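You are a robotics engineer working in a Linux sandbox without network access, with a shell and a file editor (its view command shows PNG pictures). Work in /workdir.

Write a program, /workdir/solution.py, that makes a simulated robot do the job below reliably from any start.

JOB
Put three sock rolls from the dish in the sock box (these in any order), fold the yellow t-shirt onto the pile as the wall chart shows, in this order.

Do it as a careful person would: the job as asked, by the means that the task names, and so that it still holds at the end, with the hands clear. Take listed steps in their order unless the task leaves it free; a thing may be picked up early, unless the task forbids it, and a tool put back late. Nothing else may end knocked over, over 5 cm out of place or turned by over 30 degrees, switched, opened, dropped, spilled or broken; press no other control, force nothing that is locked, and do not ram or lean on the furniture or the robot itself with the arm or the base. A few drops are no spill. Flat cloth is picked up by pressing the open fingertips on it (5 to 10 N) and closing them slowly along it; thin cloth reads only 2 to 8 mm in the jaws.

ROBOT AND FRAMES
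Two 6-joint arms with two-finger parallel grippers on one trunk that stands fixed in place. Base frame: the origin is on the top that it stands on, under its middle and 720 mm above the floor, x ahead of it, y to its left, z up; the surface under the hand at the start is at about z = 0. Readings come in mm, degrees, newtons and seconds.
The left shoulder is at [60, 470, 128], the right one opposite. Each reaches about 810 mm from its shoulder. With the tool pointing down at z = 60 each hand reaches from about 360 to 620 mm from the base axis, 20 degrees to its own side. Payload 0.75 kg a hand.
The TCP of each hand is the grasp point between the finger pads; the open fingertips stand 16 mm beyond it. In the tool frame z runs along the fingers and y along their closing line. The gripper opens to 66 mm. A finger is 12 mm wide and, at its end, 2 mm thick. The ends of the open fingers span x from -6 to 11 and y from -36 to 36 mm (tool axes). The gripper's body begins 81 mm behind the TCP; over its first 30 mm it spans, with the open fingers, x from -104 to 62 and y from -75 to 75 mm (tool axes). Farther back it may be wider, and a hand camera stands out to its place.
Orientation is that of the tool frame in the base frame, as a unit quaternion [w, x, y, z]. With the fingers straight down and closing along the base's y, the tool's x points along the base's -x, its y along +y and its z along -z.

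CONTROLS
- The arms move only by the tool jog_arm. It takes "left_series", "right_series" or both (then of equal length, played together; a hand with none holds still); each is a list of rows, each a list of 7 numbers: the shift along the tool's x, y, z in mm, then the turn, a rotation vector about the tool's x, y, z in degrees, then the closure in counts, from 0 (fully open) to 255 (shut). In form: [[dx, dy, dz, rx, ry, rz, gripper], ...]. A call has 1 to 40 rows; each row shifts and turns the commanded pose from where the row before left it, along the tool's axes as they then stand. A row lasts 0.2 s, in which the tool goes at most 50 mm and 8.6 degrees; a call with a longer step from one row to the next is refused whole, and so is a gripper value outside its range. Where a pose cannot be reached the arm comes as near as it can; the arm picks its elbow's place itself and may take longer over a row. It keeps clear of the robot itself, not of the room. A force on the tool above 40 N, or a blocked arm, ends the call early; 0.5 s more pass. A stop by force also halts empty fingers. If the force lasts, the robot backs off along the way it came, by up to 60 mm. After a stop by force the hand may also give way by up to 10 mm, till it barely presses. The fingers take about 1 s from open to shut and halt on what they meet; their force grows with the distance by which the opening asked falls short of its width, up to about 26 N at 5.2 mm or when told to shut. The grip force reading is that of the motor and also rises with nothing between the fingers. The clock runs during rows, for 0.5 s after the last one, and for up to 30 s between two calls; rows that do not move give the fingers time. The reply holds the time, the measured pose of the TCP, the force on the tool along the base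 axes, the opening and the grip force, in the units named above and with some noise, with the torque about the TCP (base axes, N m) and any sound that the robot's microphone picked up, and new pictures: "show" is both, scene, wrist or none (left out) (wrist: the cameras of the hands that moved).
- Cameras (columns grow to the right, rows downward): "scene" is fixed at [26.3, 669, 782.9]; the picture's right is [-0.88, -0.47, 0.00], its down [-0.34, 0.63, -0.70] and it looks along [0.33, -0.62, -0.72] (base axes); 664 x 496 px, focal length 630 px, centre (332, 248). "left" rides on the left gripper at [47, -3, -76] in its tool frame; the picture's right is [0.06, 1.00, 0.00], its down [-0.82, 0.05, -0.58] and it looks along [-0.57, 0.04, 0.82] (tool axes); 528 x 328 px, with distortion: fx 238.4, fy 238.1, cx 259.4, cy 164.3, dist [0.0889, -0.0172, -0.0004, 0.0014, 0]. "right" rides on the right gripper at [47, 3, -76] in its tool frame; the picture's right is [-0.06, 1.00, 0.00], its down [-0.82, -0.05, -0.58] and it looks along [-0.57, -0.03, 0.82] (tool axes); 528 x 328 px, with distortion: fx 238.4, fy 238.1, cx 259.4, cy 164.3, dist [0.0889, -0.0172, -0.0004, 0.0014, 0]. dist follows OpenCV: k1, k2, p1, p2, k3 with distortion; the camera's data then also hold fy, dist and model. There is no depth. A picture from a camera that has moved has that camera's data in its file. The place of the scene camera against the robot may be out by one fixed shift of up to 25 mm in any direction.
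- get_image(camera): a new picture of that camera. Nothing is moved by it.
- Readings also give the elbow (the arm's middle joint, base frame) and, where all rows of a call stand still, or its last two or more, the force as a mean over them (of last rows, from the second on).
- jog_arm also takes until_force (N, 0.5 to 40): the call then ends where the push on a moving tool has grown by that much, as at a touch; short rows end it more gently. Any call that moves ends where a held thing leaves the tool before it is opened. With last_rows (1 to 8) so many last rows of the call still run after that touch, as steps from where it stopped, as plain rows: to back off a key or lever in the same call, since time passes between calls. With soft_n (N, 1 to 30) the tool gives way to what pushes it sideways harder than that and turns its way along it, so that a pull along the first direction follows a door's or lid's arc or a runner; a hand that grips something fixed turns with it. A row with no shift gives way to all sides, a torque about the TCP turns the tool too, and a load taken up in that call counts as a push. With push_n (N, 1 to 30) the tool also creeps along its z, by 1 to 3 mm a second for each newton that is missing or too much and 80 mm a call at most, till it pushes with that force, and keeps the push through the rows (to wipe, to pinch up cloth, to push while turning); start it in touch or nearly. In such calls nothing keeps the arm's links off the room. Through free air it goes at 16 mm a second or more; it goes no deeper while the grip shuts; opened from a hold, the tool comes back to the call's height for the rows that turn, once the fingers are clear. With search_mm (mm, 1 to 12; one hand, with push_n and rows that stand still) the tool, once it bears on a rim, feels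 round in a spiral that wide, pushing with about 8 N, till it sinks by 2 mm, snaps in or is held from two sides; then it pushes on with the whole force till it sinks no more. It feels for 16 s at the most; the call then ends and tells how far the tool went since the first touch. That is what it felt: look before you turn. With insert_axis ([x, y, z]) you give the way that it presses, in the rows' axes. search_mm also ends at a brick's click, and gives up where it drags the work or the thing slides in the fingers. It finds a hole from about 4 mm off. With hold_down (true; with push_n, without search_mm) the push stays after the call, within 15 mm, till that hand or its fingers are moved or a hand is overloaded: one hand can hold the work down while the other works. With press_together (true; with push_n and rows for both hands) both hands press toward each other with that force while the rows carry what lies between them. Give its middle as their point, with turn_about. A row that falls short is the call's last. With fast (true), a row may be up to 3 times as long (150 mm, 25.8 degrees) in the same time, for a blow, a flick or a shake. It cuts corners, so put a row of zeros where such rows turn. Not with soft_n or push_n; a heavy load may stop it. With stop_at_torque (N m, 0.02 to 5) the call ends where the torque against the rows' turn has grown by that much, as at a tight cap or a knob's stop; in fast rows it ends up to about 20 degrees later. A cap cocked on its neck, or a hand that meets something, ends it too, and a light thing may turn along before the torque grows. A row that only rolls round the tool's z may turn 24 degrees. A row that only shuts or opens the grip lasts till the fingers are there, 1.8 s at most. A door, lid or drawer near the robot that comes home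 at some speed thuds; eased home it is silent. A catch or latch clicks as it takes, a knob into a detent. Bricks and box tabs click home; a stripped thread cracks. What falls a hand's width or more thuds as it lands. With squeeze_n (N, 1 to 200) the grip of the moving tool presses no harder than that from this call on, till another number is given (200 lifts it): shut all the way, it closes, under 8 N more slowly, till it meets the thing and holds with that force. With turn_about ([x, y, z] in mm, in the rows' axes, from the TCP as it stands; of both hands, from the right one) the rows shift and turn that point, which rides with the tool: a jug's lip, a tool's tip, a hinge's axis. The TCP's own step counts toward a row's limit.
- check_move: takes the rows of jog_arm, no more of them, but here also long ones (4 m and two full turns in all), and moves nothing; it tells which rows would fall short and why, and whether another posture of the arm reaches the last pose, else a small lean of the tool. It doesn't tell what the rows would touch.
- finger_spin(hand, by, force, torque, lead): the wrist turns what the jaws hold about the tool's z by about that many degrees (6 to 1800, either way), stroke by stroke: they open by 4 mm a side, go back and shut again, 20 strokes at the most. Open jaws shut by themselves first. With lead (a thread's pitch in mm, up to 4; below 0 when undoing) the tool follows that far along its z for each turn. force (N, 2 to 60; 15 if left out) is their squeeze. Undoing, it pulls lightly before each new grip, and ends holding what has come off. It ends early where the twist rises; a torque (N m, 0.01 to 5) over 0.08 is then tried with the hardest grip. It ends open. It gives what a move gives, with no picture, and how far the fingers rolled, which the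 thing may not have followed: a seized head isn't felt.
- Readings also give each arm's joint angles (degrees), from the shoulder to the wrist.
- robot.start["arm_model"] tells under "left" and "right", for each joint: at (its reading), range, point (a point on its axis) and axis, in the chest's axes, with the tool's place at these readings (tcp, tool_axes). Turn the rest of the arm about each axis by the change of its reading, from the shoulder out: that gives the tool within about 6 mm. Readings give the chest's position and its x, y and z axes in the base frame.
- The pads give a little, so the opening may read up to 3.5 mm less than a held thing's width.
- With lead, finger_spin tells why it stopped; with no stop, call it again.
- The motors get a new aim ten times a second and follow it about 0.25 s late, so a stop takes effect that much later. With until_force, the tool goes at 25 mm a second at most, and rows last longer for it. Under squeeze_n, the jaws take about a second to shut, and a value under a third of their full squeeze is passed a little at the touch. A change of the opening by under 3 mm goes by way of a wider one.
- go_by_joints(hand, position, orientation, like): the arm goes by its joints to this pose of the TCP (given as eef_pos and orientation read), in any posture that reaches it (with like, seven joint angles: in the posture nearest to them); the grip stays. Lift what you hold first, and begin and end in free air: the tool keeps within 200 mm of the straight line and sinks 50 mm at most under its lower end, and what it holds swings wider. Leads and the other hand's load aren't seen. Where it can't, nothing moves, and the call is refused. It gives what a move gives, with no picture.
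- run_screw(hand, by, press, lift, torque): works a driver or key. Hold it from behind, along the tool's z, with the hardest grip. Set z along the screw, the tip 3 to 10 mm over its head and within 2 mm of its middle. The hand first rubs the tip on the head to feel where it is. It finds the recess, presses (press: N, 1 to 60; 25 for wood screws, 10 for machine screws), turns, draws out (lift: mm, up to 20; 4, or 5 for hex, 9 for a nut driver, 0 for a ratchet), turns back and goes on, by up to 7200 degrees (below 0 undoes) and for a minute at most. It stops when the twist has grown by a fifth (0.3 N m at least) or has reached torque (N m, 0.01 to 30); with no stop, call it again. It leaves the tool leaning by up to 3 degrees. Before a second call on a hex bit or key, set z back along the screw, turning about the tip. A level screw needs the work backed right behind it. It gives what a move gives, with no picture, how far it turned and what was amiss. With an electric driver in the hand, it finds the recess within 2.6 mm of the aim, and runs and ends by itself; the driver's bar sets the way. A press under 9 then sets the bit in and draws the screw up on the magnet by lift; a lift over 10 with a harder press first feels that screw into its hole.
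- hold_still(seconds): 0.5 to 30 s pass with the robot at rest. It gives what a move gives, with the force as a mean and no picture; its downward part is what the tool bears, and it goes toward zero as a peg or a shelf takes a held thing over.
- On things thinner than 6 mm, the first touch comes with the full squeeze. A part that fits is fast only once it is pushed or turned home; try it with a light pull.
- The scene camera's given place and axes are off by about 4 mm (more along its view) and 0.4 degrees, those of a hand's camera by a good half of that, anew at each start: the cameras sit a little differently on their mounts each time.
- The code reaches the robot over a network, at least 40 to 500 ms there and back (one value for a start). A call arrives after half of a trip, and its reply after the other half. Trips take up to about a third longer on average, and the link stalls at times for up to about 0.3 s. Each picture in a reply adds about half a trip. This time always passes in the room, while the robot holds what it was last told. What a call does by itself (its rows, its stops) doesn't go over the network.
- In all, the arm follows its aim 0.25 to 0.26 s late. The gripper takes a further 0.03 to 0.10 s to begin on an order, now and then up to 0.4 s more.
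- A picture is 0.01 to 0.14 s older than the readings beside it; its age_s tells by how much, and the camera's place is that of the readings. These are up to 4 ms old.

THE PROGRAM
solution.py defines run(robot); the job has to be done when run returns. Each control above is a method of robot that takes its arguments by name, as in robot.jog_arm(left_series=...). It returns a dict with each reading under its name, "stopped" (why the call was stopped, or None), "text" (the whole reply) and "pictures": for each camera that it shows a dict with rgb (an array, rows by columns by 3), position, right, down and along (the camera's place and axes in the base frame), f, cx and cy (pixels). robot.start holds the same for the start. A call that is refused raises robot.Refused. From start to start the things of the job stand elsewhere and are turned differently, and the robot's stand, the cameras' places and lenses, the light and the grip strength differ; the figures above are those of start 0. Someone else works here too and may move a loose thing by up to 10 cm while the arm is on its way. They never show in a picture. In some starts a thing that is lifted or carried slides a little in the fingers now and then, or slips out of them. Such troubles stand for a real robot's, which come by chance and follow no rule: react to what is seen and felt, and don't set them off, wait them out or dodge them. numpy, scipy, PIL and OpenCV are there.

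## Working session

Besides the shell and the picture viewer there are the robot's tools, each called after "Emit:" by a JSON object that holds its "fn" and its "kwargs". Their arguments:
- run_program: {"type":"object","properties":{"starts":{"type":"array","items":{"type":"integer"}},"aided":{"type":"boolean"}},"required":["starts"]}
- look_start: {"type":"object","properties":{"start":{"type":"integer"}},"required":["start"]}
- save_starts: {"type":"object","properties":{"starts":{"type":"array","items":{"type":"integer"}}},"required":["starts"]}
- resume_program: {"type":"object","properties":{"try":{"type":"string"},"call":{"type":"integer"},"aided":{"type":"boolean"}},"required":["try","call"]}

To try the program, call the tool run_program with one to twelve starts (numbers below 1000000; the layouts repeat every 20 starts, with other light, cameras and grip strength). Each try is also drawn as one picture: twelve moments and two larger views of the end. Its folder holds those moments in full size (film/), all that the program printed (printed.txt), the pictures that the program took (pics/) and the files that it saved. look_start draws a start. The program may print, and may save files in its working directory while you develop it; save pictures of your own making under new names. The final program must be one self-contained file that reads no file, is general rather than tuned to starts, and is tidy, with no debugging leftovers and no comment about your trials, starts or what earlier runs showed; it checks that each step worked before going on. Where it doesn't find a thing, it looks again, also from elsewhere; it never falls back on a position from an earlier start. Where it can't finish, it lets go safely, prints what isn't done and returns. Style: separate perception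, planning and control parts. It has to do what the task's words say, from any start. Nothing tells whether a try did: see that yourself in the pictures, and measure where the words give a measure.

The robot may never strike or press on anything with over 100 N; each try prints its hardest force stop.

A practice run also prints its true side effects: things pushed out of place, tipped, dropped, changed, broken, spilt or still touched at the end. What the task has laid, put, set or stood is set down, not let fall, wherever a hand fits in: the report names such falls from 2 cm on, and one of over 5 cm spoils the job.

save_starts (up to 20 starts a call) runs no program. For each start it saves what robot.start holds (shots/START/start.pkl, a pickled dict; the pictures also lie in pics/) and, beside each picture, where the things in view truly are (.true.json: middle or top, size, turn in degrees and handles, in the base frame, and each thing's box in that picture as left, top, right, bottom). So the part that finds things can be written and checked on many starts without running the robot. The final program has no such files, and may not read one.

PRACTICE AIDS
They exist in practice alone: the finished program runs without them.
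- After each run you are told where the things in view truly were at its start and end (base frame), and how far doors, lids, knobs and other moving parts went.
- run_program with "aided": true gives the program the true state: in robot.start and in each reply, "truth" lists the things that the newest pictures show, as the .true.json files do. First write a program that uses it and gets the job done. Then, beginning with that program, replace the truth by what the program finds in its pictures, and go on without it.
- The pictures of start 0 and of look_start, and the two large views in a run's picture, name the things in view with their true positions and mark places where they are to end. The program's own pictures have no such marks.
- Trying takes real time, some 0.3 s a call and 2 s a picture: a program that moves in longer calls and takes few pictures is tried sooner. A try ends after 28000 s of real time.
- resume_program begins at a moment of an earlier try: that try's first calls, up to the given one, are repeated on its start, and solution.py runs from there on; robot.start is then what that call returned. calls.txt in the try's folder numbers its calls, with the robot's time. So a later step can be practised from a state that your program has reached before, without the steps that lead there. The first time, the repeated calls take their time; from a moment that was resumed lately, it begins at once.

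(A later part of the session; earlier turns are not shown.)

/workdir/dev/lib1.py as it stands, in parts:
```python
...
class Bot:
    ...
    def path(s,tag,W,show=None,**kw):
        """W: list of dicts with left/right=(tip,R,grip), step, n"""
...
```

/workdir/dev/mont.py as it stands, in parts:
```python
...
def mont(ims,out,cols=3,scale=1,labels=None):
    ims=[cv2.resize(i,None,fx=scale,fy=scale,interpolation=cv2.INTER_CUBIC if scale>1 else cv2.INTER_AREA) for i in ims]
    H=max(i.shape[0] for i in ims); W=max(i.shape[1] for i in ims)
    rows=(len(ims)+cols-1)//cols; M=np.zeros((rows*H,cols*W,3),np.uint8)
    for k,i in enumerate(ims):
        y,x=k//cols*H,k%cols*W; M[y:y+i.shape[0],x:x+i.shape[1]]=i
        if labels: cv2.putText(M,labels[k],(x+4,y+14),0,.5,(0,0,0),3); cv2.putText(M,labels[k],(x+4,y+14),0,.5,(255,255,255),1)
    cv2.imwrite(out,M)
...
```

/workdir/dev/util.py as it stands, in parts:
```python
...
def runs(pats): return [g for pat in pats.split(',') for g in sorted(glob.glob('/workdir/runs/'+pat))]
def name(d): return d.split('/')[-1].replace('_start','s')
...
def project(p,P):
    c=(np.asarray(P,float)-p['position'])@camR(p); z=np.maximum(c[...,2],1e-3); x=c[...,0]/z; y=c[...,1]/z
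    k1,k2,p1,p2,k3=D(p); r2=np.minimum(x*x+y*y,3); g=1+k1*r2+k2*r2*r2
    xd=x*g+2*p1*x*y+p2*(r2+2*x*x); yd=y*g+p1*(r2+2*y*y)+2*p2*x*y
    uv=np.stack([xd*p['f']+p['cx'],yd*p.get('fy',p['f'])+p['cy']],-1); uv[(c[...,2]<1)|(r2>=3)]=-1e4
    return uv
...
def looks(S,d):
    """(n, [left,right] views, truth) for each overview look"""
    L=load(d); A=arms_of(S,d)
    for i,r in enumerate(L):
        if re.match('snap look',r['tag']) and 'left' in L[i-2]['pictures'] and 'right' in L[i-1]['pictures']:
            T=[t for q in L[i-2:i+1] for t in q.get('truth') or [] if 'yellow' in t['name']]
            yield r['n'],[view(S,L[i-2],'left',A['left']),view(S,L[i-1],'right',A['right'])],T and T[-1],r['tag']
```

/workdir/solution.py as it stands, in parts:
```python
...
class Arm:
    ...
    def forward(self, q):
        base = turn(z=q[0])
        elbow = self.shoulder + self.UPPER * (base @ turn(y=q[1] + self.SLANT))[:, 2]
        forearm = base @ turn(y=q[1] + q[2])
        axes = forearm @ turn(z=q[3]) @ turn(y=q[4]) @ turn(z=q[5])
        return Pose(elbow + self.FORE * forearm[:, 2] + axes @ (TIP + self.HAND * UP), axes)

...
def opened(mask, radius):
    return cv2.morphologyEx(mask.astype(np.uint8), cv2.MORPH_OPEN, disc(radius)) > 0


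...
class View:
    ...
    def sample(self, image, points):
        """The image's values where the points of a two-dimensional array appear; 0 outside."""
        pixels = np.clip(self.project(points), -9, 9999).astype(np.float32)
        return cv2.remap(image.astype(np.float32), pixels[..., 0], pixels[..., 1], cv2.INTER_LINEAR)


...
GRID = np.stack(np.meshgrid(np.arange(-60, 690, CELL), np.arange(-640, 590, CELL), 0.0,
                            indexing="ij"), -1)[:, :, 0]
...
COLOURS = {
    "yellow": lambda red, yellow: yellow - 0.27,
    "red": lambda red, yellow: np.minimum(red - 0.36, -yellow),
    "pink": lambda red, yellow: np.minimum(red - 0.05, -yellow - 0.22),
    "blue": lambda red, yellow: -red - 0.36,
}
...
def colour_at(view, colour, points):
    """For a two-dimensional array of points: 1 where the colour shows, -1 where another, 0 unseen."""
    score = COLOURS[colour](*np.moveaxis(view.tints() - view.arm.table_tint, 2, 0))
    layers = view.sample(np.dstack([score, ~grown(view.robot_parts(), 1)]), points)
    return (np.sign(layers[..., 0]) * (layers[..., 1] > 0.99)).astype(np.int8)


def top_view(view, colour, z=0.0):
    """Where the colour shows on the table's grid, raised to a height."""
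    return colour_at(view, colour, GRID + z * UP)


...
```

View /workdir/tmp/m.png

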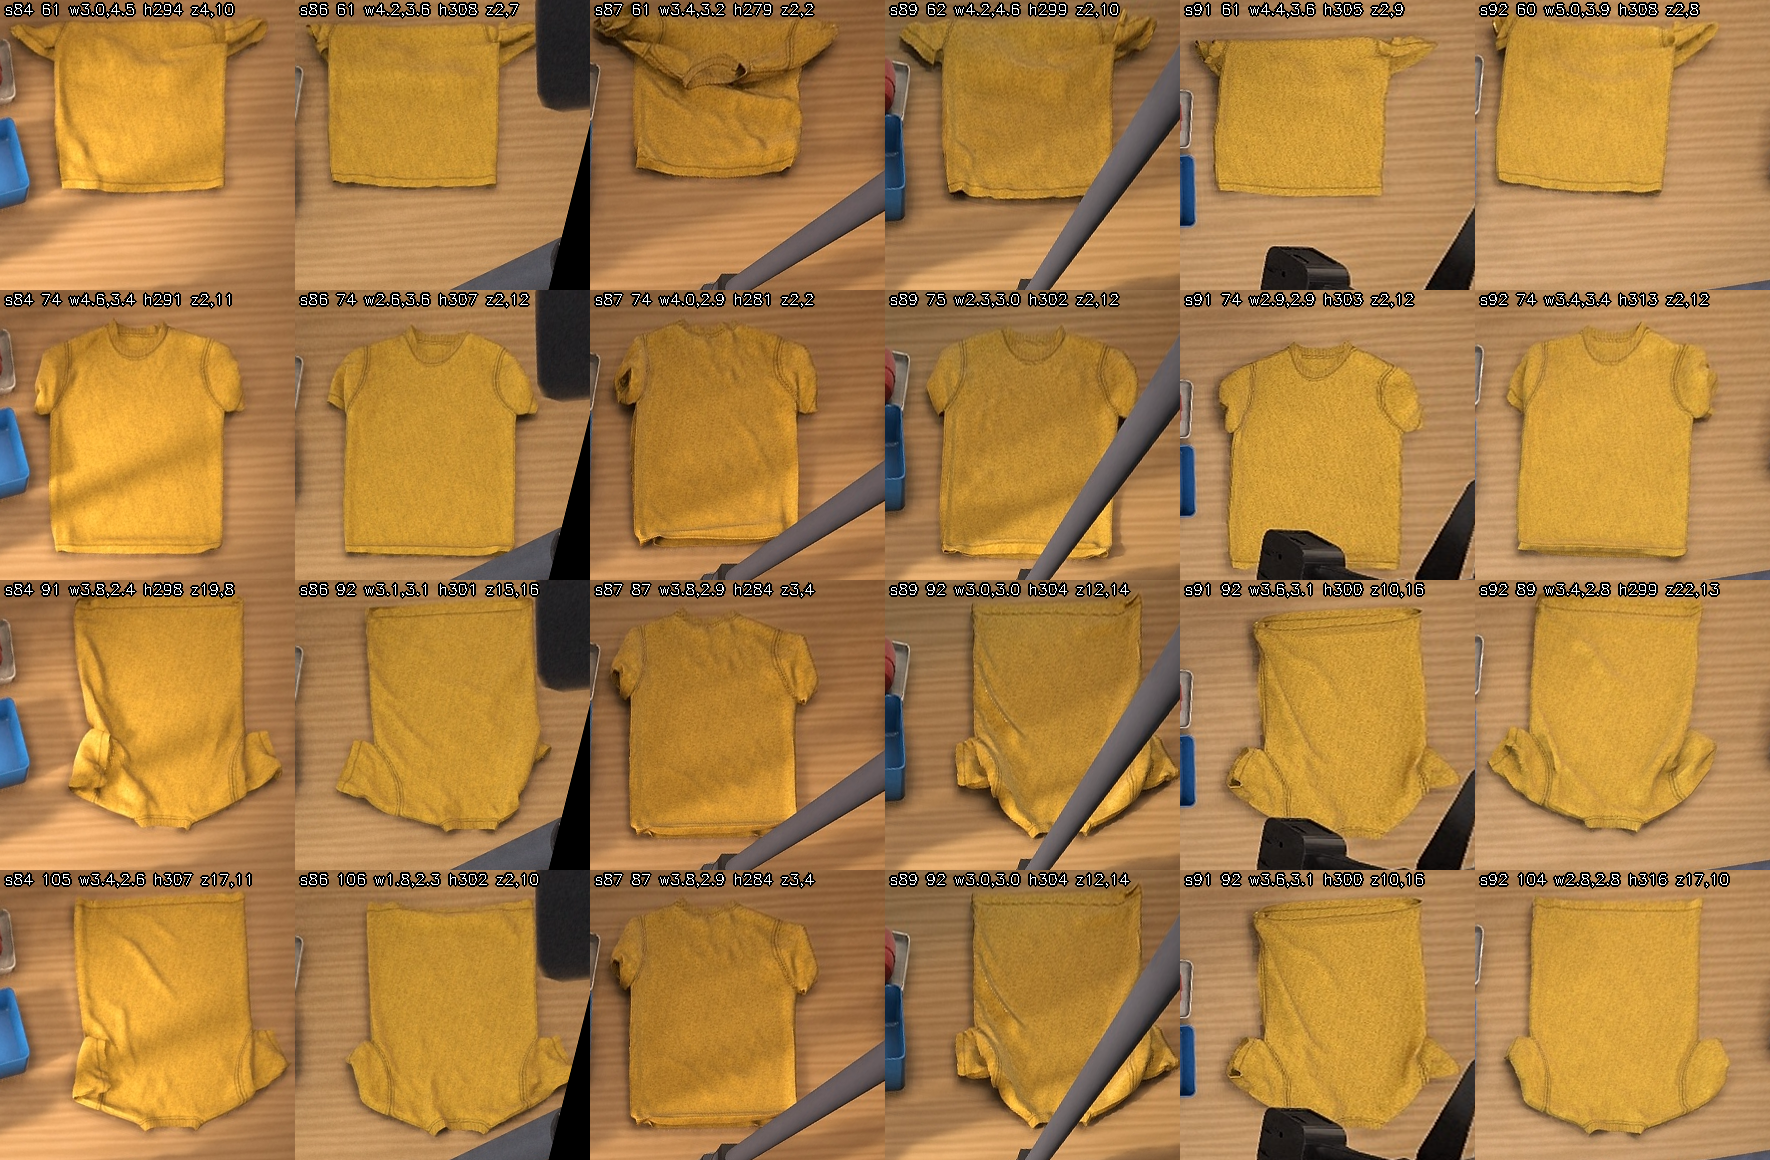

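```bash
cd /workdir && python3 - <<'E'
import sys; sys.path.insert(0,'/workdir/dev')
from util import *; from mont import mont
import solution as S
S.COLOURS['other']=lambda r,y: np.maximum(-y-.17,-r-.25)
ims=[];lab=[]
for d in runs('017*,018*'):
    n,V,T,_=list(looks(S,d))[2]
    s=np.array([S.top_view(v,'other',8) for v in V]); cl=S.opened((s.max(0)>0)&(s.min(0)>=0),3)
    im=V[0].sample(V[0].rgb[...,::-1],S.GRID).astype(np.uint8); b=V[1].sample(V[1].rgb[...,::-1],S.GRID).astype(np.uint8); m=(s[0]==0)|((S.GRID[...,1]<0)&(s[1]!=0)); im[m]=b[m]
    im[cl]=im[cl]//2+np.array([0,127,0],np.uint8); im[(s==0).all(0)]=0; ims.append(im[::-1,::-1].copy()); lab.append(name(d)[3:])
mont(ims,'/workdir/tmp/m.png',6,.5,lab)
E
```

```text
(no output)
```

View /workdir/tmp/m.png

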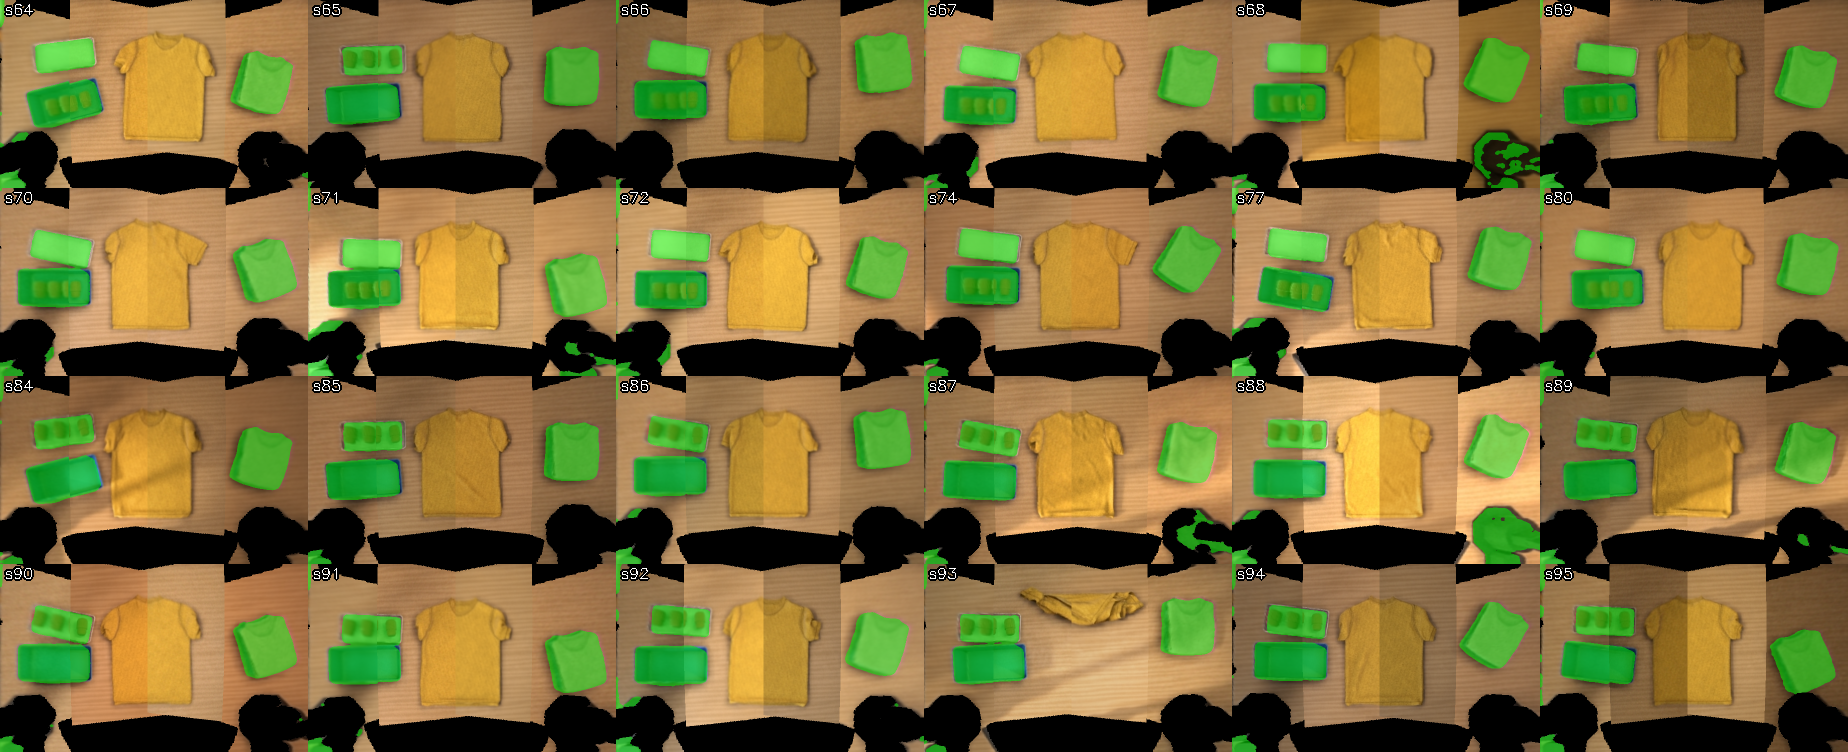

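```bash
cd /workdir && python3 - <<'E'
import sys; sys.path.insert(0,'/workdir/dev')
from util import *; from mont import mont
import solution as S
ims=[];lab=[];N=0
for d in runs('008*,011*,012*,017*,018*'):
  try: LK=list(looks(S,d))
  except Exception as e: continue
  for n,V,T,_ in LK:
    for v in V:
        tool=v.arm.forward(v.joints+v.arm.offsets); N+=1
        pts=np.array([[tool.tip+tool.axes[:,1]*y-z*S.UP for z in(8,14,20)] for y in(-30,30)])
        c=(S.colour_at(v,'yellow',pts)>0).sum()
        if c or (T and T['top_z']>150): print(name(d),n,v.arm.side,c,T and T['top_z']); ims.append(v.rgb[...,::-1].copy()); lab.append(f'{name(d)} {n} {c}'); [cv2.circle(ims[-1],tuple(p.astype(int)),3,(0,0,255)) for p in v.project(pts).reshape(-1,2)]
print(N); mont(ims[:12],'/workdir/tmp/m.png',6,.5,lab[:12])
E
```

```text
008s40 107 1 3 31.0
008s40 122 1 1 32.0
008s40 164 1 1 32.0
008s41 110 -1 1 88.0
008s42 106 1 0 633.0
008s42 106 -1 3 633.0
008s45 131 1 1 47.0
008s47 108 1 2 45.0
008s48 109 1 2 27.0
008s49 109 1 2 33.0
008s50 110 1 1 44.0
008s51 109 1 2 39.0
011s53 98 1 2 34.0
011s53 131 1 1 34.0
011s54 97 1 1 32.0
011s55 97 1 1 35.0
011s55 163 1 1 44.0
011s56 97 1 2 32.0
011s56 144 1 1 31.0
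011s57 97 1 1 40.0
011s59 98 1 2 33.0
011s59 131 1 1 28.0
011s60 111 1 1 34.0
011s62 97 1 1 35.0
012s53 97 1 2 35.0
012s53 188 1 1 55.0
012s54 96 1 1 32.0
012s55 96 1 1 47.0
012s56 97 1 2 31.0
012s57 96 1 1 34.0
012s59 97 1 2 35.0
012s60 96 1 1 35.0
012s61 98 1 1 28.0
012s62 102 1 1 41.0
012s63 97 1 1 31.0
012s63 126 1 2 631.0
012s63 126 -1 0 631.0
017s64 97 1 1 28.0
017s66 97 1 1 32.0
017s69 97 1 2 30.0
017s69 129 1 1 32.0
017s72 98 1 1 31.0
017s74 97 1 1 33.0
017s77 97 1 1 43.0
017s80 97 1 1 44.0
018s84 61 1 1 28.0
018s85 60 1 1 33.0
018s86 106 1 1 24.0
018s87 61 1 1 41.0
018s89 92 1 1 31.0
018s90 60 1 1 42.0
018s93 80 1 1 44.0
018s94 60 1 1 34.0
694
```

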